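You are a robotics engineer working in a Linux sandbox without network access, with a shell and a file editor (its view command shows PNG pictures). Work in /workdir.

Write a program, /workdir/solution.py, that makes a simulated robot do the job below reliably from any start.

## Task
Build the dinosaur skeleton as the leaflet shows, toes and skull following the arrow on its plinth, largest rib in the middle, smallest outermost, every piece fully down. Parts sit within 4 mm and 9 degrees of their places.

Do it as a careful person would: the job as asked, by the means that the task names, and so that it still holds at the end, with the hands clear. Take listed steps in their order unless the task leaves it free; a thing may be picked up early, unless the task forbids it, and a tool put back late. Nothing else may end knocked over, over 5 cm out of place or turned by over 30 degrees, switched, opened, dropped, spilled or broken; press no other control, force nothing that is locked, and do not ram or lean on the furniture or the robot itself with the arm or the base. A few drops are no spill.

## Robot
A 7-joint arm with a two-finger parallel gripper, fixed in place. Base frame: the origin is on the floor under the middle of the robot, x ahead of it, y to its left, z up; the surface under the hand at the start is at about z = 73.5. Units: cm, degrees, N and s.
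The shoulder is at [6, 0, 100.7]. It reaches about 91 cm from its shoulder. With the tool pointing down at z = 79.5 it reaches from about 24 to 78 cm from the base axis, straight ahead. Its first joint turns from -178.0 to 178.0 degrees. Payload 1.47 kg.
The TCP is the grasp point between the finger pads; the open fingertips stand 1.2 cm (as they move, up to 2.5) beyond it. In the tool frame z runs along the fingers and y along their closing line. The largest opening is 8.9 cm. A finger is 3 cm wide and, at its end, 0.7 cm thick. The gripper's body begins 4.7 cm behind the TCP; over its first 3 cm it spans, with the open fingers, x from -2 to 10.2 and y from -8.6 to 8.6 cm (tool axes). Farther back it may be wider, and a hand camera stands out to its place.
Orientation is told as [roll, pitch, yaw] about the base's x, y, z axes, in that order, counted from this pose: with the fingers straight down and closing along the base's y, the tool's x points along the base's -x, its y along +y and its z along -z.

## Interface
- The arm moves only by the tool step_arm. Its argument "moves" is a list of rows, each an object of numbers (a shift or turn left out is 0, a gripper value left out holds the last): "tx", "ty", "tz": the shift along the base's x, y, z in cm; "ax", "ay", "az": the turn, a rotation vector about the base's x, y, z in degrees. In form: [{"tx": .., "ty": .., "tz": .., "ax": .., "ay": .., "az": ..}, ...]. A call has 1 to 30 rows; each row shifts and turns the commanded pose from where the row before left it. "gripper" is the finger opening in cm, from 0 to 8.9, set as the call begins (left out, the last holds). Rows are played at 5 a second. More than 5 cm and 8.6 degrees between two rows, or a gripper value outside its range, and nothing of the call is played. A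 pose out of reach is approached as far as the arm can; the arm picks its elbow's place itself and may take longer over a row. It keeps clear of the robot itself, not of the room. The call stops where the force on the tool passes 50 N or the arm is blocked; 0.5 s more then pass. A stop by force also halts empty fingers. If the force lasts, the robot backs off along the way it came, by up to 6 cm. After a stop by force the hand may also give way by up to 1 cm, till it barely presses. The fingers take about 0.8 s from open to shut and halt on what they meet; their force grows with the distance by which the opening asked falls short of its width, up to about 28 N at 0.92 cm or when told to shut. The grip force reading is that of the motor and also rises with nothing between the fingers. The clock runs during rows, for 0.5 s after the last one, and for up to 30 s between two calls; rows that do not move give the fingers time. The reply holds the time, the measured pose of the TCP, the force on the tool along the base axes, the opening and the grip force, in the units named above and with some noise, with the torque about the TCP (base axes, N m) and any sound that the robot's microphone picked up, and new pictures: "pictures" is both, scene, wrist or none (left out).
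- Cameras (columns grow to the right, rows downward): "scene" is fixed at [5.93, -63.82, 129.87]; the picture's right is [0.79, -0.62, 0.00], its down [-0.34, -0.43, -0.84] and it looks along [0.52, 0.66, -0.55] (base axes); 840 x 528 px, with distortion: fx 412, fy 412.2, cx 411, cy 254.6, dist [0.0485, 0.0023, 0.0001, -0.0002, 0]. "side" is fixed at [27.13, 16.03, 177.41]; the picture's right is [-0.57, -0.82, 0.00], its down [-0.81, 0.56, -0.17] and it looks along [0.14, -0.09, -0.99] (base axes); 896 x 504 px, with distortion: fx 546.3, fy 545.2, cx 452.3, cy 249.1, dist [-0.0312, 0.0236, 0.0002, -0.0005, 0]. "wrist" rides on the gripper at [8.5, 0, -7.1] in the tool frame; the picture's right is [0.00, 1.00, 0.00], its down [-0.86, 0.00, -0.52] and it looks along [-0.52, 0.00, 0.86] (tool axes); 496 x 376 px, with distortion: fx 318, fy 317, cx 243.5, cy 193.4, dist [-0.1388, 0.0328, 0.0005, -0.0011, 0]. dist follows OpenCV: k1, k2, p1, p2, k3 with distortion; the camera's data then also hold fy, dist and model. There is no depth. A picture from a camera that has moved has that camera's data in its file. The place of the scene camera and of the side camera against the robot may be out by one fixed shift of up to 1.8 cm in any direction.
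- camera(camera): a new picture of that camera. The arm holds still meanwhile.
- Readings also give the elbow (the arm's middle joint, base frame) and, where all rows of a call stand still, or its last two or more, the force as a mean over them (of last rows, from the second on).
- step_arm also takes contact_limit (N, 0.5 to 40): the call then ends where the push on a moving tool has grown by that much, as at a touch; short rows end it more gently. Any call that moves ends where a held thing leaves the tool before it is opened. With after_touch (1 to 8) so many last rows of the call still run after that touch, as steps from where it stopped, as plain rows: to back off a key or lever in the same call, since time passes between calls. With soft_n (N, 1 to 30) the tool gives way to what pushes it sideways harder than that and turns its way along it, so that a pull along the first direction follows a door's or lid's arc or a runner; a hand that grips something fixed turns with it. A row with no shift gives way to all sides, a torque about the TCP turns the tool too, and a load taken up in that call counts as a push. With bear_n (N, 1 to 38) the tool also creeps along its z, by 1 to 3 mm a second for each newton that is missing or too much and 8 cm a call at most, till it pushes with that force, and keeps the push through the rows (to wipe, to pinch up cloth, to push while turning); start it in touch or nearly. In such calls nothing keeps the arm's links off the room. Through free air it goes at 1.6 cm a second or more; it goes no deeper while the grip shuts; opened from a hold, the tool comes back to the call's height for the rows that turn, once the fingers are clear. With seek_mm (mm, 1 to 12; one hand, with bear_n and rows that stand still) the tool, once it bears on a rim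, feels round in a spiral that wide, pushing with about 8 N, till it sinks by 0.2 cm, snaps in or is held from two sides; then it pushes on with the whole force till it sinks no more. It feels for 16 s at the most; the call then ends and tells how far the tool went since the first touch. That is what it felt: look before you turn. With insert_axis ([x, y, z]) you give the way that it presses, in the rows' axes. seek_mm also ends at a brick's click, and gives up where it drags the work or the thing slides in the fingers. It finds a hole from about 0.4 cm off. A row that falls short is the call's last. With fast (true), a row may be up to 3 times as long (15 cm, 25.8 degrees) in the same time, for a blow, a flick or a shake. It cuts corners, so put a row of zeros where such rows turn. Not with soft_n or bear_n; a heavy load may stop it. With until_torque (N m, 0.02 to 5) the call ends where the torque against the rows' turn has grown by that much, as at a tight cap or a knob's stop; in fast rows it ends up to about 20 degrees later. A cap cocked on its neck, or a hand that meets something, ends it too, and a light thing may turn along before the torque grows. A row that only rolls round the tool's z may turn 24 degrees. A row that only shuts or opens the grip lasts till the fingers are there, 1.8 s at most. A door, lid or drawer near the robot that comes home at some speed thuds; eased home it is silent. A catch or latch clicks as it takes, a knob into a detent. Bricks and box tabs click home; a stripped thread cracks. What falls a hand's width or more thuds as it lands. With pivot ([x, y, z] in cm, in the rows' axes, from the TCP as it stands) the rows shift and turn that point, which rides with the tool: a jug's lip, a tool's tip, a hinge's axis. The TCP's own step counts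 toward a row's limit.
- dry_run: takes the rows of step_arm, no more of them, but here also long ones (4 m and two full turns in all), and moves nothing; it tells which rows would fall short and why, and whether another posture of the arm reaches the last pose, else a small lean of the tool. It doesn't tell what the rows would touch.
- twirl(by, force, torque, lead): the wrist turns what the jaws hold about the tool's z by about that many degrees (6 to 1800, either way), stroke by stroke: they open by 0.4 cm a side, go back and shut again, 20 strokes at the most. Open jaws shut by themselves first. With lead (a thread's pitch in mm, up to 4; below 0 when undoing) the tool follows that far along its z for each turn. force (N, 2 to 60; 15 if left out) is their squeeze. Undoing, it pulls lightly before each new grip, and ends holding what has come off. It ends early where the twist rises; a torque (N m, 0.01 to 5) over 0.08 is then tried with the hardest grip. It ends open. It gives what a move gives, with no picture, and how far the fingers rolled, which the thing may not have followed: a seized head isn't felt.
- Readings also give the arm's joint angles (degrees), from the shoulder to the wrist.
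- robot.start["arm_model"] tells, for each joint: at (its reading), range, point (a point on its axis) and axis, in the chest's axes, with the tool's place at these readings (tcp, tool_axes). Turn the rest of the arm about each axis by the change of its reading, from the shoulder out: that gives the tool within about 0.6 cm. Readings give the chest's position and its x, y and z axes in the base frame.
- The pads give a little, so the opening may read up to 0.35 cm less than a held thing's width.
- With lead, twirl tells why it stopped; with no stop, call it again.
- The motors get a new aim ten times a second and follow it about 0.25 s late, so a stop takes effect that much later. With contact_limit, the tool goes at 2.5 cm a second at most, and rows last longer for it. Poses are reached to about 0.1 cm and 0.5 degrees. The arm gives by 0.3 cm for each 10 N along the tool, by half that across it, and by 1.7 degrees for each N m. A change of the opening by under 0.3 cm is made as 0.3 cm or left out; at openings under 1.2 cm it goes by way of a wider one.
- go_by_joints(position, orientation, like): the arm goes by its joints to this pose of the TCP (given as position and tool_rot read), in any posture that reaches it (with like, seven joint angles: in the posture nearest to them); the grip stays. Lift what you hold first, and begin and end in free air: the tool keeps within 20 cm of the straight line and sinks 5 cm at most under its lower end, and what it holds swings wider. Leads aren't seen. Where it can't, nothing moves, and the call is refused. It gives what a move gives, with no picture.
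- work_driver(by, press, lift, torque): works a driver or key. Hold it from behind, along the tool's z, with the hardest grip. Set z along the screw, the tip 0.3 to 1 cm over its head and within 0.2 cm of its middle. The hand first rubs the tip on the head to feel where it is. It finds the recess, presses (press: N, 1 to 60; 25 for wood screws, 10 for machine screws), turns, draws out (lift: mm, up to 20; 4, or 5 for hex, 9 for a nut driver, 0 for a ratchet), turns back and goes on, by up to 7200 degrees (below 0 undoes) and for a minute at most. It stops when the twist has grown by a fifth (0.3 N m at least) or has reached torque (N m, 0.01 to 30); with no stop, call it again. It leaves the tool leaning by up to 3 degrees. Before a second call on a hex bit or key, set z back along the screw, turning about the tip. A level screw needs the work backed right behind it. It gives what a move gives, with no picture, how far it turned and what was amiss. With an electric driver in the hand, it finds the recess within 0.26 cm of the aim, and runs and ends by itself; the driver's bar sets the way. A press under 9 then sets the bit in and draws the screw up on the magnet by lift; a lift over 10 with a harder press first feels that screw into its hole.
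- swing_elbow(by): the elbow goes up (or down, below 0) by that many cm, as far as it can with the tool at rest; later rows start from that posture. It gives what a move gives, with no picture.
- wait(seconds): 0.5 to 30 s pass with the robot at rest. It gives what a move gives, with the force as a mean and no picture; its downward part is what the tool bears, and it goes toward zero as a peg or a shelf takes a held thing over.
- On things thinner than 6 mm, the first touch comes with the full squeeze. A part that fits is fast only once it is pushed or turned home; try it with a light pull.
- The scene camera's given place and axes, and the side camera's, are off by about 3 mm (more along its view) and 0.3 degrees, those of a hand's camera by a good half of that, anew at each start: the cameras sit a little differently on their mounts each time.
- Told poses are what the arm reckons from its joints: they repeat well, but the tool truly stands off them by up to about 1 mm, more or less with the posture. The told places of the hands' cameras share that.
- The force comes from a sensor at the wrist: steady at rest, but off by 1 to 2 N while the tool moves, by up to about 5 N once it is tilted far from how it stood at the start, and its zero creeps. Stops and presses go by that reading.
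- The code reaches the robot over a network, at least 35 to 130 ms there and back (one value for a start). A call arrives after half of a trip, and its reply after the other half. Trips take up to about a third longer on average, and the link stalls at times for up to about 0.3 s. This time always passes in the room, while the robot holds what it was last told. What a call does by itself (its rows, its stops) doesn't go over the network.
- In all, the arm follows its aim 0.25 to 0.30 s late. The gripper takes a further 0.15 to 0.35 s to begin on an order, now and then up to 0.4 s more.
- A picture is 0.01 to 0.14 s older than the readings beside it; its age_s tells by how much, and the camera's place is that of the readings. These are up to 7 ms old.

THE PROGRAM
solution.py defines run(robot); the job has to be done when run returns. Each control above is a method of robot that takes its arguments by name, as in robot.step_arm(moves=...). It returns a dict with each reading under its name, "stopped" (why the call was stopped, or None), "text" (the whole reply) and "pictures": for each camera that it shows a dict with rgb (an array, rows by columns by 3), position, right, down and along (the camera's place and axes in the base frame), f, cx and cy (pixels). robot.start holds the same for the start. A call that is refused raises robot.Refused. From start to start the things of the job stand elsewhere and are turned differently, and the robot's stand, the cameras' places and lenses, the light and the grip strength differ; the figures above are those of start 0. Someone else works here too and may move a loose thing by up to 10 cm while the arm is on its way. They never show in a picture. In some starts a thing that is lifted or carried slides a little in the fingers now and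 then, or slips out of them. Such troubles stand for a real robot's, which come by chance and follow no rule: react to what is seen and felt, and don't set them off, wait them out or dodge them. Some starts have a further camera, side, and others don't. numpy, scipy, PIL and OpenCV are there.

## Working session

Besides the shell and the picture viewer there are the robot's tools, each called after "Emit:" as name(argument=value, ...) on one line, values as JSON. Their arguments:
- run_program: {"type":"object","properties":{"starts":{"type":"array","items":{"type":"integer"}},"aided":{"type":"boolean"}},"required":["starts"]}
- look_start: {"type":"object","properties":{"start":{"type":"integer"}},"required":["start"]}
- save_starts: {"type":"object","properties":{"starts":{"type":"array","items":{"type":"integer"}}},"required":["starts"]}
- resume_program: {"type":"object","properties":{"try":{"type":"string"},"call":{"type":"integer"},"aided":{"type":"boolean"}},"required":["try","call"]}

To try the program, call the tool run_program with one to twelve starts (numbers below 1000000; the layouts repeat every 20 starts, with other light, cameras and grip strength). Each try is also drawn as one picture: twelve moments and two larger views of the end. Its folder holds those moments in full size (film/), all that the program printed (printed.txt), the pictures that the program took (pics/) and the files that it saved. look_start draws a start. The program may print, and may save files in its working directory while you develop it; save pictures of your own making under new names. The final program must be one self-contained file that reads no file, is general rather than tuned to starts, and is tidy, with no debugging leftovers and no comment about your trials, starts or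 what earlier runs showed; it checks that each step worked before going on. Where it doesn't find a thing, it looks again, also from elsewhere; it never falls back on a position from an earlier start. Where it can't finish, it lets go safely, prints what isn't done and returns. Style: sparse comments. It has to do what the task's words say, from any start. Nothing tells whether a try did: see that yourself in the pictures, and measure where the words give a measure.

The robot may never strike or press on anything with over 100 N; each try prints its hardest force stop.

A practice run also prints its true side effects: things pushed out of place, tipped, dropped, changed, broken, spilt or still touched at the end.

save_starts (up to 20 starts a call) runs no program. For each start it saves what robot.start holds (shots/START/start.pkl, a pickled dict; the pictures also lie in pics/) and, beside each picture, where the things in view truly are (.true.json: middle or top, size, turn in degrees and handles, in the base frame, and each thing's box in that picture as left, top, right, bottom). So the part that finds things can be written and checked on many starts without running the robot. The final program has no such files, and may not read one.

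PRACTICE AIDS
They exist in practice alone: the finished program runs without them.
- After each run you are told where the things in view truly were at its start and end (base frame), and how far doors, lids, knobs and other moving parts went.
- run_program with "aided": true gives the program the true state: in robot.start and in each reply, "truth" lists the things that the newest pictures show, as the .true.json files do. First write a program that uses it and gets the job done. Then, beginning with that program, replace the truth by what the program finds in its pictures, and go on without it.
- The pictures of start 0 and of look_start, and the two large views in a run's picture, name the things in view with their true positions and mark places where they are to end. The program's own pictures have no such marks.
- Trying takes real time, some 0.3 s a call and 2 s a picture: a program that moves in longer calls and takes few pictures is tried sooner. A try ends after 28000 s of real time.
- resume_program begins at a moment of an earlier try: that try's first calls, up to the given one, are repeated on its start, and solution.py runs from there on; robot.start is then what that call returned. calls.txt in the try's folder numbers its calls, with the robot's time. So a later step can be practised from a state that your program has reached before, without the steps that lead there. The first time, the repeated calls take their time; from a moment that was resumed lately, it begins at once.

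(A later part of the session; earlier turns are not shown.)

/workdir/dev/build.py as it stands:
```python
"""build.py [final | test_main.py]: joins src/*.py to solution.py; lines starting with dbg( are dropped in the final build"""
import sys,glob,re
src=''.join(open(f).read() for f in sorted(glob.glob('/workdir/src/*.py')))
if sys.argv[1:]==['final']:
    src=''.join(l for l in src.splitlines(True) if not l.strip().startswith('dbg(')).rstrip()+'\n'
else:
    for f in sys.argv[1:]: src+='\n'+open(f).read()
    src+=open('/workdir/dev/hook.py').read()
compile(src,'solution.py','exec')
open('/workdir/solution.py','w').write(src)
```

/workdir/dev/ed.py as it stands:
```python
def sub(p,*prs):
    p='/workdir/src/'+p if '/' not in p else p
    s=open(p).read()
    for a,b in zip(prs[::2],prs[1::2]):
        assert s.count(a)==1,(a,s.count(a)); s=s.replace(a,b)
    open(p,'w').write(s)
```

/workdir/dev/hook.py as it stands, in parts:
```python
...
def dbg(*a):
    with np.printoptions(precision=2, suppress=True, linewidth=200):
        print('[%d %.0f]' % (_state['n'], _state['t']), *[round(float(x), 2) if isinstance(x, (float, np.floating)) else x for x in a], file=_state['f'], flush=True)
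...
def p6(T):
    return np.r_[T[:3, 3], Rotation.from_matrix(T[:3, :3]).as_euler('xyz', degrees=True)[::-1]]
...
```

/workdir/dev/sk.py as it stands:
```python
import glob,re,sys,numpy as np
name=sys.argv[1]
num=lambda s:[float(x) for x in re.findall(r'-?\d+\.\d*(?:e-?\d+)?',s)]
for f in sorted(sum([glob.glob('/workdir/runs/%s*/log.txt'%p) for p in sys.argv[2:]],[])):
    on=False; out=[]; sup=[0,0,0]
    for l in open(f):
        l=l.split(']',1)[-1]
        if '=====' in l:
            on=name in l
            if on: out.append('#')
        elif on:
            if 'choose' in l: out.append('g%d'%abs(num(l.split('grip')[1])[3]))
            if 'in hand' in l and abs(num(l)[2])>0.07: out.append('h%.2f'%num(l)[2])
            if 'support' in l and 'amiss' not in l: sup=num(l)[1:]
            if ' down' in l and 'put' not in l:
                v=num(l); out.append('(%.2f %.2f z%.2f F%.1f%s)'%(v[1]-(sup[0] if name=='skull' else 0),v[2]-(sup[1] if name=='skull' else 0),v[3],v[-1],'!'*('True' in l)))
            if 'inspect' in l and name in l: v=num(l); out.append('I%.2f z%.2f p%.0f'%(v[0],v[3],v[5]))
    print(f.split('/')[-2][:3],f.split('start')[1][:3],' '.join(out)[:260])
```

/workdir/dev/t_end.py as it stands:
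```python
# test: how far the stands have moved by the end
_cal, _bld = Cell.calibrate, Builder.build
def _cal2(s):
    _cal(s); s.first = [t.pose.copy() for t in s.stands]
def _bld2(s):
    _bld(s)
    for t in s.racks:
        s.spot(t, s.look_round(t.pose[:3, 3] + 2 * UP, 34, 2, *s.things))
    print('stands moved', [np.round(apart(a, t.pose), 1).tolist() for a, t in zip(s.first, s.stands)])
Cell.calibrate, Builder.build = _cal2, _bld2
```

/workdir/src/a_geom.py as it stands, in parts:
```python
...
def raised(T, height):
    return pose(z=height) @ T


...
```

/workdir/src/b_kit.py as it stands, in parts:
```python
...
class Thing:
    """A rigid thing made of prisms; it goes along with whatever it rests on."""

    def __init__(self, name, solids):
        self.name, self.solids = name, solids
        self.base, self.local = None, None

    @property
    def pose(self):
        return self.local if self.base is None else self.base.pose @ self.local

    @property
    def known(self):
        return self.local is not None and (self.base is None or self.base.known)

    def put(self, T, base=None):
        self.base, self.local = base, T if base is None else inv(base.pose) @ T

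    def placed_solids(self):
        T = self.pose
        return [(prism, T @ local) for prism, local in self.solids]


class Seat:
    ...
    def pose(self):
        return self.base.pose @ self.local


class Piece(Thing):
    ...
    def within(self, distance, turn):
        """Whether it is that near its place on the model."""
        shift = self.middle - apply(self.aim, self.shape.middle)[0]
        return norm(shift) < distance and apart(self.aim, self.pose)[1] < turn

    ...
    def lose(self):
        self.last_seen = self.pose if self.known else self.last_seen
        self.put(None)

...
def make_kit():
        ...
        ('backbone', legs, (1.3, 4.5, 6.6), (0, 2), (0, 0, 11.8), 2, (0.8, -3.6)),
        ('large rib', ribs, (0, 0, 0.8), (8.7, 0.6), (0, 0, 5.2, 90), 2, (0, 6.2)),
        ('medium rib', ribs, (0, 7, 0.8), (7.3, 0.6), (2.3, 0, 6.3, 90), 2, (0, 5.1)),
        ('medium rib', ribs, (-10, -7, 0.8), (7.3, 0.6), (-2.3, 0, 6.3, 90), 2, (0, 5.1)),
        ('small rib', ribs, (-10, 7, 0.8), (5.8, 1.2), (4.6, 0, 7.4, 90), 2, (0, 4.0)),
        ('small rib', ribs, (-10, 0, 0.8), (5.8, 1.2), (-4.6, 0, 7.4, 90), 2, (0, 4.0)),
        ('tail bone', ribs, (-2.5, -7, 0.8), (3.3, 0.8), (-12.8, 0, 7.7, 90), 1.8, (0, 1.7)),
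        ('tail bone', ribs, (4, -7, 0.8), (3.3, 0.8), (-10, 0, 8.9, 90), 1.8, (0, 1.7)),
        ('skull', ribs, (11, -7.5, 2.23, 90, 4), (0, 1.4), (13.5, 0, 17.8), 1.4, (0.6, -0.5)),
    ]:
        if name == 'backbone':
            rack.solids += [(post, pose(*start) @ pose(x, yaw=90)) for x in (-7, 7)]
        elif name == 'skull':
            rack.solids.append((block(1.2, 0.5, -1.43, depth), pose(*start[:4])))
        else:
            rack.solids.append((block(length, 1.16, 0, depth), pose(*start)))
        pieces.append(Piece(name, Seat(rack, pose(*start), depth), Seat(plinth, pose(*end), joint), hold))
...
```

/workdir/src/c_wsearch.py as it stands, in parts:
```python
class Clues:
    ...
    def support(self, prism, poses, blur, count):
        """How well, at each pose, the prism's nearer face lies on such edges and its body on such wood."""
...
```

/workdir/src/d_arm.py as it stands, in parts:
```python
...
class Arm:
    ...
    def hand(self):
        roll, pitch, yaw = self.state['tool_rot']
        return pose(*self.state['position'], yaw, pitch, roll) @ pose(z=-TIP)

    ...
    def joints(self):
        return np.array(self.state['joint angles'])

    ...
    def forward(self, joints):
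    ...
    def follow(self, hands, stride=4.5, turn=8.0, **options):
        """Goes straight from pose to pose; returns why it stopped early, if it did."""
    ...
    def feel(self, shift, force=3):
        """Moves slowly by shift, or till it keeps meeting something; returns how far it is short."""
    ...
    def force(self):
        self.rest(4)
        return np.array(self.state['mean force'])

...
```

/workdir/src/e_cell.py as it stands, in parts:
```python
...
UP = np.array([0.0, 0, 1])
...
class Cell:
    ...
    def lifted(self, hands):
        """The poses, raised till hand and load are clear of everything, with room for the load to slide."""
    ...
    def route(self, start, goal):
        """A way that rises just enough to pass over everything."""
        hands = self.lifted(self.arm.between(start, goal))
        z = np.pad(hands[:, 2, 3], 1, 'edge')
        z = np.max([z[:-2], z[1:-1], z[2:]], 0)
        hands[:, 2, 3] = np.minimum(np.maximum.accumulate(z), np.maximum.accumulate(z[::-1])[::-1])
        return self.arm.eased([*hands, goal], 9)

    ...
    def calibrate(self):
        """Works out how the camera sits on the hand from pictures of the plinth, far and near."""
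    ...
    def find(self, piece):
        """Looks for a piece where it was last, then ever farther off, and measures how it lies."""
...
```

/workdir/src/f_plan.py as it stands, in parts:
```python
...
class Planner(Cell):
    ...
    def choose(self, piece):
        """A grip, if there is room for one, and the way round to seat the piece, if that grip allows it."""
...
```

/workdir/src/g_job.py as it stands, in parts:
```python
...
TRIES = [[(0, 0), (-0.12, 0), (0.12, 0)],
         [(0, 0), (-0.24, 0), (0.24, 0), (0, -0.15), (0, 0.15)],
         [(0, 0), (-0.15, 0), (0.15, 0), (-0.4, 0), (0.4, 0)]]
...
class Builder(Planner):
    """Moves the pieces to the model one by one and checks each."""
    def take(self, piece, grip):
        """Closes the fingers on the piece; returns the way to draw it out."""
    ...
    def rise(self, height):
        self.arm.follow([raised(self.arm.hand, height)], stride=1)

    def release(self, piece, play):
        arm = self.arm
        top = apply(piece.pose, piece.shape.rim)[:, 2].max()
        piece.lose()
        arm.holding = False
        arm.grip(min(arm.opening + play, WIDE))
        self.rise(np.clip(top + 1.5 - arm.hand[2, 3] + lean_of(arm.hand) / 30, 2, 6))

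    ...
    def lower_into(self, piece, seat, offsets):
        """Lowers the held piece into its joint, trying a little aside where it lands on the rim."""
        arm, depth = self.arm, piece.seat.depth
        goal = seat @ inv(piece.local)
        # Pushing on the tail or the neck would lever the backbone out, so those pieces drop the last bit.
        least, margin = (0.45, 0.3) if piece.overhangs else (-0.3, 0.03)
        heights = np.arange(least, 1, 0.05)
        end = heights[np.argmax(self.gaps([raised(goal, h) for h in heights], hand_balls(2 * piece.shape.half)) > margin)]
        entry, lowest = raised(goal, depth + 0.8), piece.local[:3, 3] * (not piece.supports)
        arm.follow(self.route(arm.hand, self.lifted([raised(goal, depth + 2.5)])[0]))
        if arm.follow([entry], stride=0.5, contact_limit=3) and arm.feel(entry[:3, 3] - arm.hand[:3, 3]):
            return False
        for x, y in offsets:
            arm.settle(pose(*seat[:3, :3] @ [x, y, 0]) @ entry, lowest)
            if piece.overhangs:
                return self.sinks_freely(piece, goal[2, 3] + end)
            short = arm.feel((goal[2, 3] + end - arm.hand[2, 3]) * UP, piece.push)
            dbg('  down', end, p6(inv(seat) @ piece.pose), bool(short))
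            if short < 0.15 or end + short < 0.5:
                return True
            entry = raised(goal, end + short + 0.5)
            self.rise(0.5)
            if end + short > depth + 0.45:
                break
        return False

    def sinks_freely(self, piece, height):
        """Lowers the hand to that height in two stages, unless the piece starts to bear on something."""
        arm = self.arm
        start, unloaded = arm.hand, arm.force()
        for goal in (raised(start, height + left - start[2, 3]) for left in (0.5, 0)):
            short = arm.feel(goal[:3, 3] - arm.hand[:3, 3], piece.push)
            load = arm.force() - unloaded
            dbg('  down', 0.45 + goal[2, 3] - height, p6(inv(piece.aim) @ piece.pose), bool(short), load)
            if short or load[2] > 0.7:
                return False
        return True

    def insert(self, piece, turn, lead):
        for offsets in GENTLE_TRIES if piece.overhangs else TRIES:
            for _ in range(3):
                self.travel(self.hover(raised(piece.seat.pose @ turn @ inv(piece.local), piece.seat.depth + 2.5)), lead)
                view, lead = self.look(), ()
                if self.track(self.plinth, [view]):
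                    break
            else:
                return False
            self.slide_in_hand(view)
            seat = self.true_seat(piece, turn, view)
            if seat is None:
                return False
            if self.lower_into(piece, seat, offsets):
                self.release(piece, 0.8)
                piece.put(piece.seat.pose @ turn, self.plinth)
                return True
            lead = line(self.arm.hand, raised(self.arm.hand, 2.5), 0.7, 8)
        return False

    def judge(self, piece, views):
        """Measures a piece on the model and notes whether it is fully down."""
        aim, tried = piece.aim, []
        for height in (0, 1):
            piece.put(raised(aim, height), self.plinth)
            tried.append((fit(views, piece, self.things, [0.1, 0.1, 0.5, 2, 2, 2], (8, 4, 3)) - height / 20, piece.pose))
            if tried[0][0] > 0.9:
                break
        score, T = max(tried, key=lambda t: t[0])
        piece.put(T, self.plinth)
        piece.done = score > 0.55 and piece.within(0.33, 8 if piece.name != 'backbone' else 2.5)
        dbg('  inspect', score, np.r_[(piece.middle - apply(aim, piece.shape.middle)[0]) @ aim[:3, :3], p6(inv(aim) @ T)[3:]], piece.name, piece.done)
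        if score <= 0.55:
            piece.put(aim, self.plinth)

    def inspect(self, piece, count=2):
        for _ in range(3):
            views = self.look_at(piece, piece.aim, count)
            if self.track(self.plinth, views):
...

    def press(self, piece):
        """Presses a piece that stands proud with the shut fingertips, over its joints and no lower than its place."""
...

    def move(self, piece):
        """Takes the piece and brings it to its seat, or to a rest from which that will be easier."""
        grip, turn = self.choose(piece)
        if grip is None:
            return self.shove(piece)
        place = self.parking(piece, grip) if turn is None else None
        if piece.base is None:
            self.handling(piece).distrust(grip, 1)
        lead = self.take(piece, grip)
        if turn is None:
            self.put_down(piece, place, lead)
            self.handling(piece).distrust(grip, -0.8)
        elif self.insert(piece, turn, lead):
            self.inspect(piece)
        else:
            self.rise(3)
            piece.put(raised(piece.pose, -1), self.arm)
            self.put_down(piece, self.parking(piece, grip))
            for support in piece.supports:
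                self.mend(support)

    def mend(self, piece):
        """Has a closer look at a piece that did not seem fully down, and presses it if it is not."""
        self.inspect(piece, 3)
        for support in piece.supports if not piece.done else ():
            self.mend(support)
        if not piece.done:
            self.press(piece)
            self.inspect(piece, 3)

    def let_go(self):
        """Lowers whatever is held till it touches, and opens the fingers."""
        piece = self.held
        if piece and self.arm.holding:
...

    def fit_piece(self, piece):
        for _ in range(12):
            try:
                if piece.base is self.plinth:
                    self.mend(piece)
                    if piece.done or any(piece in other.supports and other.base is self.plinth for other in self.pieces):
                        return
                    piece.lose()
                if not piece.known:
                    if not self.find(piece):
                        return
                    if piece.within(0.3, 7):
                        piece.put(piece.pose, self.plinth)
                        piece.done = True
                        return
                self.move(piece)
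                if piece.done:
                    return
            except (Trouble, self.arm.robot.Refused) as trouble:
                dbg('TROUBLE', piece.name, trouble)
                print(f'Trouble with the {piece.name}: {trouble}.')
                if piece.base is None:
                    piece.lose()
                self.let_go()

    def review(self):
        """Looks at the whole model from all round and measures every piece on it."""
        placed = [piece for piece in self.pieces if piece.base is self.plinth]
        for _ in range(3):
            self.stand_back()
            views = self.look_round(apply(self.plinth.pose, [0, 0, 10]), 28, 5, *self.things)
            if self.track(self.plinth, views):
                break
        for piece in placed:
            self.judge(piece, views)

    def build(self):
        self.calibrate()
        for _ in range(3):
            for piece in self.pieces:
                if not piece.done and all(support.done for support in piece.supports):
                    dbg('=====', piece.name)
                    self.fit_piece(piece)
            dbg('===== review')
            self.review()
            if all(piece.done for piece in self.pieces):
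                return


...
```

```bash
cd /workdir && python3 dev/sk.py tail 032 033 034 037 | head -50; cat dev/hook.py; cat dev/ed.py
```

```text
032 404 
033 404 
037 500 # g180 (-0.05 -0.06 z1.14 F0.1) (-0.15 -0.02 z0.59 F-0.1) I0.95 z-0.04 p-0 # g180 (-0.10 0.09 z1.07 F-0.4) (-0.04 0.02 z0.50 F-0.2) I0.97 z0.01 p-0
037 501 # g180 g0 (-0.05 -0.11 z0.97 F0.0) (-0.16 -0.03 z0.53 F0.4) I0.87 z-0.04 p0 # g180 h-0.09 (0.08 -0.03 z0.94 F0.3) (0.08 -0.12 z0.48 F-0.1) I1.00 z-0.04 p-0
037 502 # g180 h0.18 (0.04 0.03 z1.22 F-0.1) (0.02 -0.00 z0.77 F0.1) I0.81 z0.04 p0 # g180 h0.21 (0.04 -0.01 z1.09 F0.2) (0.09 0.16 z0.65 F0.1) I0.91 z0.01 p-1
037 503 # g180 h-1.66 (0.01 -0.09 z0.92 F-0.2) (0.02 0.00 z0.41 F-0.1) I0.82 z0.01 p0 # g180 (-0.04 -0.04 z0.91 F-0.3) (0.08 0.10 z0.47 F-0.1) I0.98 z-0.02 p0
037 504 # g180 g180 (-0.08 0.01 z0.94 F-0.3) (-0.04 0.02 z0.51 F-0.1) I0.95 z-0.07 p0 # g180 g90 g0 h0.09 (0.06 -0.07 z1.00 F-0.2) (0.03 -0.08 z0.46 F-0.1) I0.98 z0.01 p0
037 505 # g180 (-0.01 0.06 z1.05 F0.1) (-0.05 0.14 z0.47 F0.1) I0.93 z0.04 p-0 # g180 g0 h0.19 (-0.08 -0.02 z0.98 F0.3) (-0.06 0.07 z0.45 F0.1) I0.96 z0.01 p-0
037 506 # g180 g180 h-0.09 (0.05 0.01 z0.91 F-0.1) (0.01 0.03 z0.43 F-0.0) I1.00 z-0.00 p0 # g180 (0.02 -0.06 z0.97 F0.1) (0.06 -0.04 z0.48 F-0.0) I0.98 z-0.02 p-0
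037 507 # g180 (-0.02 -0.12 z1.24 F-0.0) (-0.12 -0.03 z0.75 F-0.0) I1.00 z-0.01 p-0 # g180 g75 g104 g90 g180 h0.12 (-0.04 -0.07 z1.11 F0.1) (-0.06 -0.03 z0.75 F0.0) I1.00 z-0.02 p-0
037 508 # g180 g180 h-0.09 (0.07 0.02 z0.99 F-0.1) (0.07 -0.11 z0.49 F0.0) I0.93 z0.02 p0 # g180 (0.05 -0.01 z0.96 F0.1) (0.05 -0.01 z0.40 F0.1) I0.95 z-0.06 p0
037 509 # g180 (0.03 0.12 z1.15 F0.1) (-0.08 0.11 z0.73 F-0.0) I0.83 z-0.03 p-0 # g180 g90 g180 h0.17 (-0.00 0.13 z1.10 F-0.1) (0.01 0.08 z0.56 F0.0) I0.81 z-0.14 p-0
037 510 # g180 (0.07 0.05 z1.15 F-0.0) (0.05 0.03 z0.62 F0.0) I0.98 z-0.04 p0 # g180 g180 g180 g180 (0.03 -0.07 z0.91 F-0.1) (0.02 -0.06 z0.48 F-0.1) I1.00 z-0.10 p1
037 511 # g180 g0 (0.02 -0.00 z0.93 F-0.1) (0.07 -0.02 z0.49 F-0.0) I0.84 z-0.01 p-0 # g180 (-0.02 0.05 z0.92 F-0.0) (-0.05 -0.03 z0.43 F0.2) I1.00 z0.03 p-0


# ==== development recorder
import pickle as _pickle, time as _time, traceback as _tb
_run = run
class _Rec:
    def __init__(s, robot):
        s._r = robot; s.start = robot.start; s.Refused = robot.Refused; s.log = [('start', {}, robot.start)]
    def __getattr__(s, name):
        f = getattr(s._r, name)
        def call(**k):
            try: r = _state['inject'](f, name, k) if 'inject' in _state else f(**k)
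            except s.Refused as e:
                s.log.append((name, k, 'REFUSED ' + str(e))); dbg('REFUSED', name, e); raise
            b = _state.get('b')
            if b is not None:
                r = dict(r, snap=(b.mount.copy(), b.table, b.table_hue, [(t.base.name if t.base in b.things else t.base and 'arm', None if t.local is None else t.local.copy(), getattr(t, 'done', 0), getattr(t, 'last_seen', None)) for t in b.things]))
            s.log.append((name, k, r)); _state['n'] = len(s.log) - 1; _state['t'] = r.get('time_s', _state['t'])
            if r.get('truth'): _state['truth'] = r['truth']
            return r
        return call
_state = {'n': 0, 't': 0, 'f': None, 'truth': None}
_init = Cell.__init__
def _init2(s, robot): _init(s, robot); _state['b'] = s
Cell.__init__ = _init2
def dbg(*a):
    with np.printoptions(precision=2, suppress=True, linewidth=200):
        print('[%d %.0f]' % (_state['n'], _state['t']), *[round(float(x), 2) if isinstance(x, (float, np.floating)) else x for x in a], file=_state['f'], flush=True)
import warnings; warnings.filterwarnings('ignore', 'Gimbal')
def p6(T):
    return np.r_[T[:3, 3], Rotation.from_matrix(T[:3, :3]).as_euler('xyz', degrees=True)[::-1]]
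def run(robot):
    r = _Rec(robot); _state['f'] = None if type(robot).__name__ == 'Replay' else open('log.txt', 'w'); t = _time.process_time()
    try: _run(r)
    except Exception: dbg(_tb.format_exc()); print(_tb.format_exc()[-600:])
    finally:
        dbg('cpu', _time.process_time() - t)
        if _state['f'] and _state.get('b'): _pickle.dump(_state['b'].plan and _state['b'].plan.__dict__, open('plan.pkl', 'wb'))
        if _state['f']: _pickle.dump(r.log, open('rec.pkl', 'wb'))
def sub(p,*prs):
    p='/workdir/src/'+p if '/' not in p else p
    s=open(p).read()
    for a,b in zip(prs[::2],prs[1::2]):
        assert s.count(a)==1,(a,s.count(a)); s=s.replace(a,b)
    open(p,'w').write(s)
```

```bash
cd /workdir && cp -r src /tmp/src_before_A && python3 - <<'E'
exec(open('dev/ed.py').read())
sub('b_kit.py', "(13.5, 0, 17.8), 1.4,", "(13.5, 0, 17.92), 1.4,",
"""    @property
    def overlap(self):""", """    @property
    def supported(self):
        return all(support.done for support in self.supports)

    @property
    def overlap(self):""")
sub('g_job.py',
"least, margin = (0.45, 0.3) if piece.overhangs", "least, margin = (depth / 4, 0.3) if piece.overhangs",
"""        arm.follow(self.route(arm.hand, self.lifted([raised(goal, depth + 2.5)])[0]))
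""", "",
"return self.sinks_freely(piece, goal[2, 3] + end)", "return self.sinks_freely(piece, raised(arm.hand, goal[2, 3] - arm.hand[2, 3]), end)",
'''    def sinks_freely(self, piece, height):
        """Lowers the hand to that height in two stages, unless the piece starts to bear on something."""
        arm = self.arm
        start, unloaded = arm.hand, arm.force()
        for goal in (raised(start, height + left - start[2, 3]) for left in (0.5, 0)):
            short = arm.feel(goal[:3, 3] - arm.hand[:3, 3], piece.push)
            load = arm.force() - unloaded
            dbg('  down', 0.45 + goal[2, 3] - height, p6(inv(piece.aim) @ piece.pose), bool(short), load)
            if short or load[2] > 0.7:
                return False
        return True
''', '''    def sinks_freely(self, piece, goal, end):
        """Lowers the hand in small steps to that far above goal; tells whether the piece got past the joint's rim."""
        arm = self.arm
        unloaded = arm.force()
        for height in np.linspace(piece.seat.depth, end, 7):
            short = arm.feel(goal[:3, 3] + height * UP - arm.hand[:3, 3], piece.push)
            load = arm.force() - unloaded
            dbg('  down', height, p6(inv(piece.aim) @ piece.pose), bool(short), load)
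            if short or load[2] > 0.7:
                return piece.name == 'skull' and height < 0.6
        return True
''',
"""            if self.lower_into(piece, seat, offsets):
                self.release(piece, 0.8)
""", """            above = self.lifted([raised(seat @ inv(piece.local), piece.seat.depth + 2.5)])[0]
            self.arm.follow(self.route(self.arm.hand, above))
            if self.lower_into(piece, seat, offsets):
                self.release(piece, 0.8)
""",
'''    def move(self, piece):''', '''    def reseat(self, piece):
        """Lifts a piece that has jammed askew, with all that it bears, and lowers it straight back."""
        aim = piece.aim
        piece.put(piece.pose)
        grip, turn = self.choose(piece)
        if turn is not None:
            self.take(piece, grip)
            self.arm.follow([raised(aim @ inv(piece.local), 0.6 * piece.seat.depth)], stride=0.2, turn=1)
            if not self.lower_into(piece, aim, TRIES[2]):
                self.arm.feel(-2 * UP)
            self.release(piece, 0.8)
        piece.put(aim, self.plinth)

    def move(self, piece):''',
'''and presses it if it is not."""''', '''and sets it right if it is not."""''',
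'''            self.press(piece)
            self.inspect(piece, 3)
''', '''            self.press(piece)
            self.inspect(piece, 3)
        if piece.name == 'backbone' and not piece.within(0.33, 2.5):
            self.reseat(piece)
            self.inspect(piece, 3)
''',
'''                    if piece.done or any(piece in other.supports and other.base is self.plinth for other in self.pieces):
                        return
                    piece.lose()
''', '''                    laden = any(piece in other.supports and other.base is self.plinth for other in self.pieces)
                    if piece.done or laden or not piece.supported:
                        return
                    piece.lose()
''',
'''        for _ in range(12):
            try:
''', '''        for _ in range(12):
            if piece.done or not piece.supported:
                return
            dbg('=====', piece.name) if _ == 0 else 0
            try:
''',
'''                self.move(piece)
                if piece.done:
                    return
''', '''                self.move(piece)
''',
'''                if not piece.done and all(support.done for support in piece.supports):
                    dbg('=====', piece.name)
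                    self.fit_piece(piece)
''', '''                self.fit_piece(piece)
''')
E
sed -n '/===== skull/,+60p' runs/037_start505/log.txt | cut -c1-170 | head -50
```

```text
[478 1052] ===== skull
[478 1052]   choose 12 0.02 after 0.02 grip [ 0.6  0.  -0.5  0.   0.   0. ] 1.5 0.0 lean 4.0
[483 1064]   track rib rack 0.93 [-0.02 -0.04  0.01  0.08]
[486 1070]   gripped 1.48 [-0.    0.01 -0.04  0.05 -0.1  -0.  ] [0. 0. 1.]
[490 1079]   track plinth 1.0 [ 0.    0.   -0.    0.02]
[490 1079]   in hand 0 0 [-0.   -0.    0.02]
[490 1079]   support 1.0 [-0.04 -0.   -0.04]
[495 1088]   down 0.95 [-0.08 -0.01  0.98 -0.29  0.2   0.2 ] False [ 0.21 -0.8   1.59]
[497 1091]   track plinth 1.0 [-0.01 -0.02 -0.    0.  ]
[497 1091]   in hand 0 0 [0.   0.   0.05]
[497 1091]   support 1.0 [-0.05 -0.   -0.09]
[503 1100]   down 0.95 [ 0.06 -0.01  1.   -0.1  -0.2   0.  ] False [ 0.01 -0.33  0.32]
[505 1103]   down 0.45 [ 0.    0.05  0.37 -0.1  -0.2   0.  ] False [ 0.24 -0.42  0.69]
[513 1118]   track plinth 0.95 [-0.    0.03 -0.01  0.1 ]
[513 1118]   inspect 0.94 [ 0.24 -0.04 -0.38  0.15  5.52 -0.19] skull False
[521 1135]   track plinth 0.96 [-0.02 -0.01  0.01 -0.13]
[521 1135]   inspect 0.91 [ 0.27  0.01 -0.37 -0.16  6.65  0.04] skull False
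[527 1149]   track plinth 0.91 [ 0.04  0.01 -0.    0.03]
[527 1149]   inspect 0.88 [-0.27  0.02  0.5  -0.03  4.21 -0.01] backbone False
[537 1168]   track plinth 0.93 [-0.01  0.01  0.01 -0.01]
[537 1168]   inspect 0.88 [-0.    0.46  0.07  0.01 -0.51  0.7 ] cross bar False
[545 1187]   track plinth 0.96 [ 0.   -0.04 -0.01  0.  ]
[545 1187]   inspect 0.81 [-0.21  0.02  0.08 -0.36 -2.75  0.02] thin leg True
[555 1210]   track plinth 0.91 [-0.    0.04 -0.02 -0.04]
[555 1210]   inspect 0.78 [-0.22  0.    0.04 -0.24 -3.05  0.1 ] thin leg True
[558 1218]   pressed cross bar 0.06
[561 1224]   pressed cross bar 0.04
[570 1241]   track plinth 0.91 [-0.01 -0.02  0.01  0.01]
[570 1241]   inspect 0.92 [-0.01  0.44  0.03 -0.05  0.04 -0.9 ] cross bar False
[578 1260]   track plinth 0.99 [ 0.02  0.02  0.01 -0.02]
[578 1260]   inspect 0.95 [-0.01 -0.19 -0.01  0.18  0.07  1.81] cross bar True
[583 1272]   pressed backbone 1.05
[586 1279]   pressed backbone 0.05
[593 1294]   track plinth 0.97 [-0.04 -0.02  0.01  0.08]
[593 1294]   inspect 0.89 [-0.24  0.01  0.5  -0.11  4.11 -0.06] backbone False
[597 1304]   pressed skull 0.04
[604 1323]   track plinth 0.96 [ 0.01 -0.01 -0.02 -0.  ]
[604 1323]   inspect 0.94 [ 0.29 -0.02 -0.36  0.03  6.   -0.4 ] skull False
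[614 1348]   locate [0.71 0.71 0.71 0.56] [ 41.97  14.26  91.   -62.84   7.91  -0.66]
[626 1375]   locate [0.78 0.78 0.78 0.7 ] [ 41.96  14.25  90.96 -62.64   7.51  -0.39]
[626 1375]   choose 246 0.0 after 0.0 grip [  0.6   0.   -0.5 180.    0.    0. ] 1.5 0.0 lean 7.52
[631 1392]   gripped 1.48 [ 0.   -0.02 -0.08 -0.06  0.41 -0.1 ] [0. 0. 1.]
[631 1392]   draw out [0. 0. 1.] 0.0
[633 1395]   track plinth 0.99 [ 0.   -0.01 -0.    0.08]
[633 1395]   in hand 0 0 [ 0.    0.   -0.02]
[633 1395]   support amiss 0.48
[634 1397]   parking 2 [0. 0. 0.] [ 54.59  34.7   73.44 -60.     0.     0.  ] 0.81
[637 1408]   put down [-0.06 -0.01 -0.32 -0.1  -0.09  0.1 ]
[647 1430]   track plinth 0.96 [ 0.03  0.01  0.02 -0.01]
[647 1430]   inspect 0.82 [-0.29 -0.    0.48 -0.02  4.11 -0.04] backbone False
```

```bash
cd /workdir && sed -n '/===== skull/,+80p' runs/037_start506/log.txt | cut -c1-170 | grep -v track | head -50
```

```text
[662 1488] ===== skull
[662 1488]   choose 12 0.08 after 0.0 grip [  0.6   0.   -0.5 180.    0.    0. ] 1.5 0.0 lean 4.0
[670 1503]   gripped 1.47 [ 0.02  0.01  0.   -0.03  0.2  -0.3 ] [0. 0. 1.]
[673 1511]   in hand 0 0 [-0.    0.02  0.28]
[673 1511]   support 1.0 [ 0.05  0.02 -0.  ]
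[682 1523]   down 0.95 [ 0.16 -0.1   1.06  0.3   0.    0.  ] False [ 0.11 -0.02 -0.04]
[684 1525]   down 0.45 [0.13 0.   0.46 0.3  0.   0.  ] False [ 0.12 -0.13  1.1 ]
[686 1529]   in hand 0 0 [ 0.    0.02 -0.02]
[686 1529]   support 0.96 [0.02 0.01 0.02]
[691 1537]   down 0.95 [ 0.08 -0.01  0.95  0.13  0.    0.  ] False [0.07 0.16 0.06]
[693 1540]   down 0.45 [0.03 0.05 0.46 0.13 0.   0.  ] False [0.23 0.14 1.23]
[695 1543]   in hand 0 0 [0. 0. 0.]
[695 1543]   support 1.0 [ 0.01  0.05 -0.  ]
[703 1554]   down 0.95 [0.03 0.13 0.93 0.19 0.   0.1 ] False [0.16 0.01 0.22]
[705 1557]   down 0.45 [-0.05  0.22  0.49  0.19  0.    0.1 ] False [ 0.17 -0.03  1.12]
[707 1560]   in hand 0 0 [ 0.   -0.01  0.01]
[707 1560]   support 1.0 [-0.01  0.09 -0.  ]
[714 1571]   down 0.95 [ 0.04 -0.06  0.98 -0.07 -0.1   0.3 ] False [ 0.92 -0.3   1.89]
[716 1574]   in hand 0 0 [ 0.   -0.02 -0.03]
[716 1574]   support 1.0 [-0.02  0.05 -0.  ]
[722 1583]   down 0.95 [-0.13  0.06  0.98  0.09 -0.1   0.1 ] False [ 0.62 -0.29  1.55]
[723 1584]   parking 2 [0. 0. 0.] [ 42.3   52.41  73.46 -30.     0.     0.  ] 0.67
[726 1594]   put down [-0.01 -0.01 -0.16 -0.1   0.2   0.3 ]
[738 1618]   inspect 0.78 [-0.32  0.03  0.46  0.11  4.16 -0.08] backbone False
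[746 1634]   inspect 0.96 [-0.01  0.47  0.01 -0.04  0.13 -0.57] cross bar False
[754 1653]   inspect 0.7 [-0.25  0.02  0.03  0.55 -3.69  0.09] thin leg True
[760 1670]   inspect 0.7 [-0.22  0.03  0.07 -0.06 -3.03 -0.12] thin leg True
[763 1680]   pressed cross bar 0.05
[766 1687]   pressed cross bar 0.05
[775 1704]   inspect 0.96 [-0.01  0.45  0.05 -0.1   0.06  0.03] cross bar False
[783 1719]   inspect 0.89 [-0.01 -0.18 -0.   -0.11 -0.11  2.85] cross bar True
[788 1731]   pressed backbone 1.03
[791 1738]   pressed backbone 0.04
[800 1755]   inspect 0.89 [-0.3  -0.    0.49 -0.04  4.16 -0.01] backbone False
[812 1779]   locate [0.86 0.86 0.86] [ 42.19  52.48  73.41 -30.3   -0.33  -0.23]
[822 1805]   locate [0.92 0.92 0.92] [ 42.17  52.52  73.43 -30.2   -0.07   0.3 ]
[822 1805]   choose 94 1.03 after 0.0 grip [  0.81   0.     0.79 180.     0.     0.  ] 1.5 1.03 lean 0.0
[827 1819]   gripped 1.47 [ 0.01 -0.04  0.04 -0.21 -0.1  -0.2 ] [0. 0. 1.]
[827 1819]   draw out [0. 0. 1.] 0.0
[829 1824]   in hand 0 0 [-0.    0.03 -0.2 ]
[829 1824]   support 0.59 [ 0.17  0.1  -0.16]
[834 1832]   down 0.95 [ 0.25  0.13  0.98  0.18 -0.1   0.3 ] False [ 0.   -0.07  0.09]
[836 1835]   down 0.45 [ 0.23  0.08  0.42  0.18 -0.1   0.3 ] False [0.01 0.08 0.21]
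[842 1846]   inspect 0.9 [ 0.25  0.05 -0.37  1.55  3.14  0.33] skull False
[848 1858]   inspect 0.99 [ 0.28  0.06 -0.36  0.37  6.81 -0.11] skull False
[856 1874]   inspect 0.91 [-0.29  0.    0.49 -0.02  4.16 -0.01] backbone False
[864 1890]   inspect 0.98 [ 0.    0.43  0.03 -0.09  0.   -0.31] cross bar False
[872 1907]   inspect 0.8 [-0.21 -0.01  0.05 -0.04 -2.77  0.05] thin leg True
[882 1928]   inspect 0.72 [-0.19 -0.01  0.04  0.98 -2.53  0.15] thin leg True
[885 1939]   pressed cross bar 0.04
```

```bash
cd /workdir && cat > dev/t_tip.py <<'E'
# test: everything is on the model, or the skull has been put down at SKULL_
_bld0 = Builder.build
def _build(self):
    a = self.arm; a.home = np.eye(4); a.home = inv(a.forward(a.joints[None])[0][0]) @ a.hand
    for p in self.pieces:
        p.base, p.local, p.done = self.plinth, p.seat.local, True
    p.done = False
    if SKULL_:
        p.put(None); p.last_seen = pose(*SKULL_)
    a.grip(a.opening + 1.4 if a.opening < 7 else 8.9); self.rise(8)
    self.calibrate()
    if SKULL_:
        self.mend(self.pieces[6])
    self.calibrate = lambda: 0
    _bld0(self)
Builder.build = _build
E
echo "SKULL_ = None" > /tmp/sk.py; python3 dev/build.py /tmp/sk.py dev/t_tip.py; sed -n '510,516p' runs/037_start505/calls.txt | cut -c1-150; wc -l runs/037_start505/calls.txt; python3 - <<'E'
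import pickle
for r,n in (('505',513),('506',728)):
    L=pickle.load(open('/workdir/runs/037_start%s/rec.pkl'%r,'rb')); print(len(L), L[n][2]['time_s'])
E
grep -n " 1118\.\| 1117\." runs/037_start505/calls.txt | cut -c1-120;  grep -n " 159[4-9]\." runs/037_start506/calls.txt | cut -c1-120
```

```text
510 1101.6 s step_arm
511 1103.0 s step_arm
512 1105.1 s step_arm
513 1106.8 s step_arm
514 1110.2 s step_arm
515 1111.1 s step_arm
516 1112.3 s step_arm
1348 runs/037_start505/calls.txt
1343 1117.8
1843 1597.8
519:519 1117.8 s step_arm
732:732 1594.5 s step_arm
733:733 1596.5 s step_arm
734:734 1597.8 s step_arm
```

Emit:
resume_program(try="037_start505", call=519, aided=true)

```text
start 505: the program ran to its end; ended at 1462 s after 151 calls; force stops 0; side effects: none; picture: runs/038_start505/film.png
truly, at the start (base frame, cm): dinosaur plinth middle [35.7, 26.3, 74.5], turned 117.0 degrees; thin leg middle [11.4, 42.7, 78.8], turned -53.0 degrees; thin leg middle [17.0, 46.9, 78.8], turned -53.0 degrees; thick leg middle [22.6, 51.0, 78.8], turned -53.0 degrees; thick leg middle [28.2, 55.2, 78.8], turned -53.0 degrees; cross bar middle [63.3, 19.6, 75.6], turned -50.0 degrees; cross bar middle [67.8, 14.2, 75.6], turned -50.0 degrees; backbone middle [14.6, 55.5, 81.2], turned -143.0 degrees; small rib middle [48.1, 6.9, 77.6], turned -50.0 degrees; medium rib middle [57.1, -3.9, 78.1], turned -50.0 degrees; large rib middle [60.3, 7.9, 78.7], turned -50.0 degrees; medium rib middle [55.8, 13.3, 78.1], turned -50.0 degrees; small rib middle [52.6, 1.5, 77.6], turned -50.0 degrees; tail bone middle [62.8, 1.0, 76.1], turned -50.0 degrees; tail bone middle [67.8, 5.1, 76.1], turned -50.0 degrees; skull middle [72.8, 10.1, 77.0], turned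 -50.0 degrees
truly, at the end (base frame, cm): dinosaur plinth middle [35.7, 26.3, 74.5], turned 117.0 degrees; thin leg middle [42.0, 21.5, 78.8], turned 117.0 degrees; thin leg middle [36.0, 18.4, 78.8], turned 117.0 degrees; thick leg middle [35.5, 34.1, 78.8], turned 117.0 degrees; thick leg middle [29.5, 31.0, 78.8], turned 117.0 degrees; cross bar middle [38.9, 20.2, 82.6], turned -63.0 degrees; cross bar middle [32.5, 32.5, 82.6], turned -63.0 degrees; backbone middle [35.0, 27.7, 86.4], turned 117.0 degrees; small rib middle [37.8, 22.3, 84.2], turned -63.0 degrees; medium rib middle [34.7, 28.4, 83.6], turned -62.0 degrees; large rib middle [35.7, 26.4, 83.1], turned -62.0 degrees; medium rib middle [36.8, 24.3, 83.6], turned -62.0 degrees; small rib middle [33.6, 30.5, 84.2], turned -63.0 degrees; tail bone middle [29.8, 37.7, 83.0], turned -63.0 degrees; tail bone middle [31.1, 35.3, 84.2], turned 117.0 degrees; skull middle [42.5, 13.4, 92.7], turned 118.0 degrees
The skeleton is complete.
```

```bash
cd /workdir && grep -v "track\|spot" runs/038_start505/log.txt | cut -c1-150 | head -50; echo "SKULL_ = (42.3, 52.41, 73.46, -30)" > /tmp/sk.py; python3 dev/build.py /tmp/sk.py dev/t_tip.py
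```

```text
[15 1147] leaflet [24.23  3.35  0.   -1.99  0.    0.  ]
[31 1184] calibrate 7 0.95 [-0.07  0.1   0.24  0.    0.01  0.03] [ 35.75  26.39  73.48 -62.7    0.     0.  ]
[31 1184] ===== skull
[39 1200]   inspect 0.92 [ 0.27 -0.01 -0.46  0.4   6.25 -0.54] skull False
[45 1216]   inspect 0.86 [-0.25  0.    0.53 -0.08  4.23 -0.04] backbone False
[53 1234]   inspect 0.88 [-0.    0.47  0.03 -0.01  0.22  0.46] cross bar False
[61 1252]   inspect 0.81 [-0.23  0.    0.01  0.2  -3.39  0.04] thin leg True
[67 1269]   inspect 0.61 [-0.11  0.01  0.13  0.08 -0.89 -0.46] thin leg True
[72 1286]   pressed cross bar -0.01
[75 1292]   pressed cross bar -0.0
[84 1310]   inspect 0.98 [-0.01  0.23  0.02  0.11 -0.11 -0.46] cross bar True
[90 1326]   inspect 0.95 [-0.02 -0.19  0.03  0.12  0.08  1.54] cross bar True
[95 1338]   pressed backbone 0.94
[98 1346]   pressed backbone 0.03
[105 1359]   inspect 0.94 [-0.07 -0.03  0.44  0.1   4.27 -0.15] backbone False
[105 1359]   choose 260 1.72 after 0.0 grip [ 6.74  0.   -1.    0.    0.    0.  ] 0.5 1.71 lean 4.28
[110 1374]   gripped 0.49 [-0.06 -0.   -0.04 -0.32  0.03  0.08] [0. 0. 1.]
[110 1374]   draw out [0. 0. 1.] 0.0
[116 1384]   down -0.3 [ 0.02  0.06 -0.03  0.27  0.17  0.  ] False
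[124 1401]   inspect 0.99 [ 0.01  0.02 -0.07  0.12  0.12 -0.05] backbone True
[127 1410]   pressed skull -0.02
[136 1427]   inspect 0.92 [ 0.03  0.12 -0.    1.38  2.3  -0.19] skull True
[136 1427] ===== review
[150 1456]   inspect 0.77 [ 0.01  0.02  0.02  0.69 -0.13 -0.  ] thin leg True
[150 1456]   inspect 0.81 [ 0.04  0.01  0.04  0.23  0.11 -0.03] thin leg True
[150 1456]   inspect 0.91 [ 0.01  0.01  0.02  0.05  0.03 -0.14] thick leg True
[150 1456]   inspect 0.86 [ 0.01 -0.01  0.01 -0.05 -0.22  0.28] thick leg True
[150 1456]   inspect 0.97 [ 0.03  0.    0.    0.21  0.23 -0.25] cross bar True
[150 1456]   inspect 0.99 [-0.01 -0.02  0.    0.04  0.1  -0.14] cross bar True
[150 1456]   inspect 0.96 [ 0.02  0.03 -0.02  0.18  0.06 -0.04] backbone True
[150 1456]   inspect 0.97 [ 0.03 -0.   -0.02  1.01  0.02  0.13] large rib True
[150 1456]   inspect 0.92 [ 0.05  0.   -0.01  1.17 -0.05 -0.07] medium rib True
[150 1456]   inspect 0.96 [ 0.05 -0.   -0.01  0.73  0.13  0.1 ] medium rib True
[150 1456]   inspect 0.9 [ 0.08  0.   -0.02 -0.27  0.91 -0.02] small rib True
[150 1456]   inspect 0.97 [ 0.05  0.01 -0.02  0.23  0.24  0.11] small rib True
[150 1456]   inspect 0.99 [-0.    0.01 -0.01  0.05  0.17  0.18] tail bone True
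[150 1456]   inspect 0.99 [ 0.01  0.02 -0.01  0.24  0.1   0.14] tail bone True
[150 1456]   inspect 0.96 [ 0.06  0.08  0.05  0.95  2.89 -0.38] skull True
[151 1462] cpu 17.57
```

Emit:
resume_program(try="037_start506", call=734, aided=true)

```text
start 506: the program ran to its end; ended at 2025 s after 204 calls; force stops 0; side effects: none; picture: runs/039_start506/film.png
truly, at the start (base frame, cm): dinosaur plinth middle [38.7, 36.2, 74.5], turned 158.0 degrees; thin leg middle [12.5, 50.6, 78.8], turned -47.0 degrees; thin leg middle [17.6, 55.3, 78.8], turned -47.0 degrees; thick leg middle [22.8, 59.9, 78.8], turned -47.0 degrees; thick leg middle [28.0, 64.7, 78.8], turned -47.0 degrees; cross bar middle [63.0, 27.7, 75.6], turned -52.0 degrees; cross bar middle [67.4, 22.2, 75.6], turned -52.0 degrees; backbone middle [14.4, 63.6, 81.2], turned -137.0 degrees; small rib middle [47.5, 15.5, 77.6], turned -52.0 degrees; medium rib middle [56.1, 4.4, 78.1], turned -52.0 degrees; large rib middle [59.7, 16.1, 78.7], turned -52.0 degrees; medium rib middle [55.3, 21.6, 78.1], turned -52.0 degrees; small rib middle [51.8, 9.9, 77.6], turned -52.0 degrees; tail bone middle [62.0, 9.1, 76.1], turned -52.0 degrees; tail bone middle [67.1, 13.1, 76.1], turned -52.0 degrees; skull middle [72.2, 17.9, 77.0], turned -52.0 degrees
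truly, at the end (base frame, cm): dinosaur plinth middle [38.7, 36.2, 74.5], turned 157.0 degrees; thin leg middle [46.7, 36.5, 78.8], turned 157.0 degrees; thin leg middle [44.1, 30.2, 78.8], turned 157.0 degrees; thick leg middle [33.6, 42.0, 78.8], turned 157.0 degrees; thick leg middle [31.0, 35.7, 78.8], turned 157.0 degrees; cross bar middle [45.2, 33.4, 82.6], turned -23.0 degrees; cross bar middle [32.3, 38.9, 82.6], turned -23.0 degrees; backbone middle [37.4, 36.7, 86.4], turned 157.0 degrees; small rib middle [43.0, 34.3, 84.2], turned -23.0 degrees; medium rib middle [36.7, 37.1, 83.6], turned -23.0 degrees; large rib middle [38.8, 36.2, 83.1], turned -23.0 degrees; medium rib middle [40.9, 35.2, 83.6], turned -23.0 degrees; small rib middle [34.5, 37.9, 84.2], turned -23.0 degrees; tail bone middle [26.9, 41.1, 83.0], turned -23.0 degrees; tail bone middle [29.5, 40.1, 84.2], turned -23.0 degrees; skull middle [52.3, 30.5, 92.7], turned 157.0 degrees
The skeleton is complete.
```

```bash
cd /workdir && python3 - <<'E'
exec(open('dev/ed.py').read())
sub('b_kit.py', """    @property
    def supported(self):""", """    @property
    def seated(self):
        return self.within(0.33, 2.5 if self.name == 'backbone' else 8)

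    @property
    def supported(self):""")
s=open('src/g_job.py').read()
a=s.index("    def fit_piece(self, piece):"); b=s.index("            except (Trouble, self.arm.robot.Refused) as trouble:")
sub('g_job.py', s[a:b], '''    def fit_piece(self, piece):
        dbg('=====', piece.name) if not piece.done else 0
        laden = any(piece in other.supports and other.base is self.plinth for other in self.pieces)
        for _ in range(12):
            try:
                if piece.base is self.plinth and not piece.done:
                    self.mend(piece)
                    if laden:
                        return
                if piece.done or not piece.supported:
                    return
                if piece.base is self.plinth:
                    piece.lose()
                if not (piece.known or self.find(piece)):
                    return
                if piece.base is None and piece.within(2 if laden else 0.3, 7):
                    piece.put(piece.pose, self.plinth)
                    piece.done = not laden
                else:
                    self.move(piece)
''',
"piece.within(0.33, 8 if piece.name != 'backbone' else 2.5)", "piece.seated",
"not piece.within(0.33, 2.5)", "not piece.seated",
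'"""Measures a piece on the model and notes whether it is fully down."""', '"""Measures a piece on the model, notes whether it is fully down and tells whether it was seen at all."""',
"""            piece.put(aim, self.plinth)

    def inspect""", """            piece.put(aim, self.plinth)
        return score > 0.55

    def inspect""",
"""        for piece in placed:
            self.judge(piece, views)
""", """        for piece in placed:
            if not (self.judge(piece, views) or piece.supported):
                piece.lose()
""")
E
python3 dev/build.py dev/t_end.py
```

```text
(no output)
```

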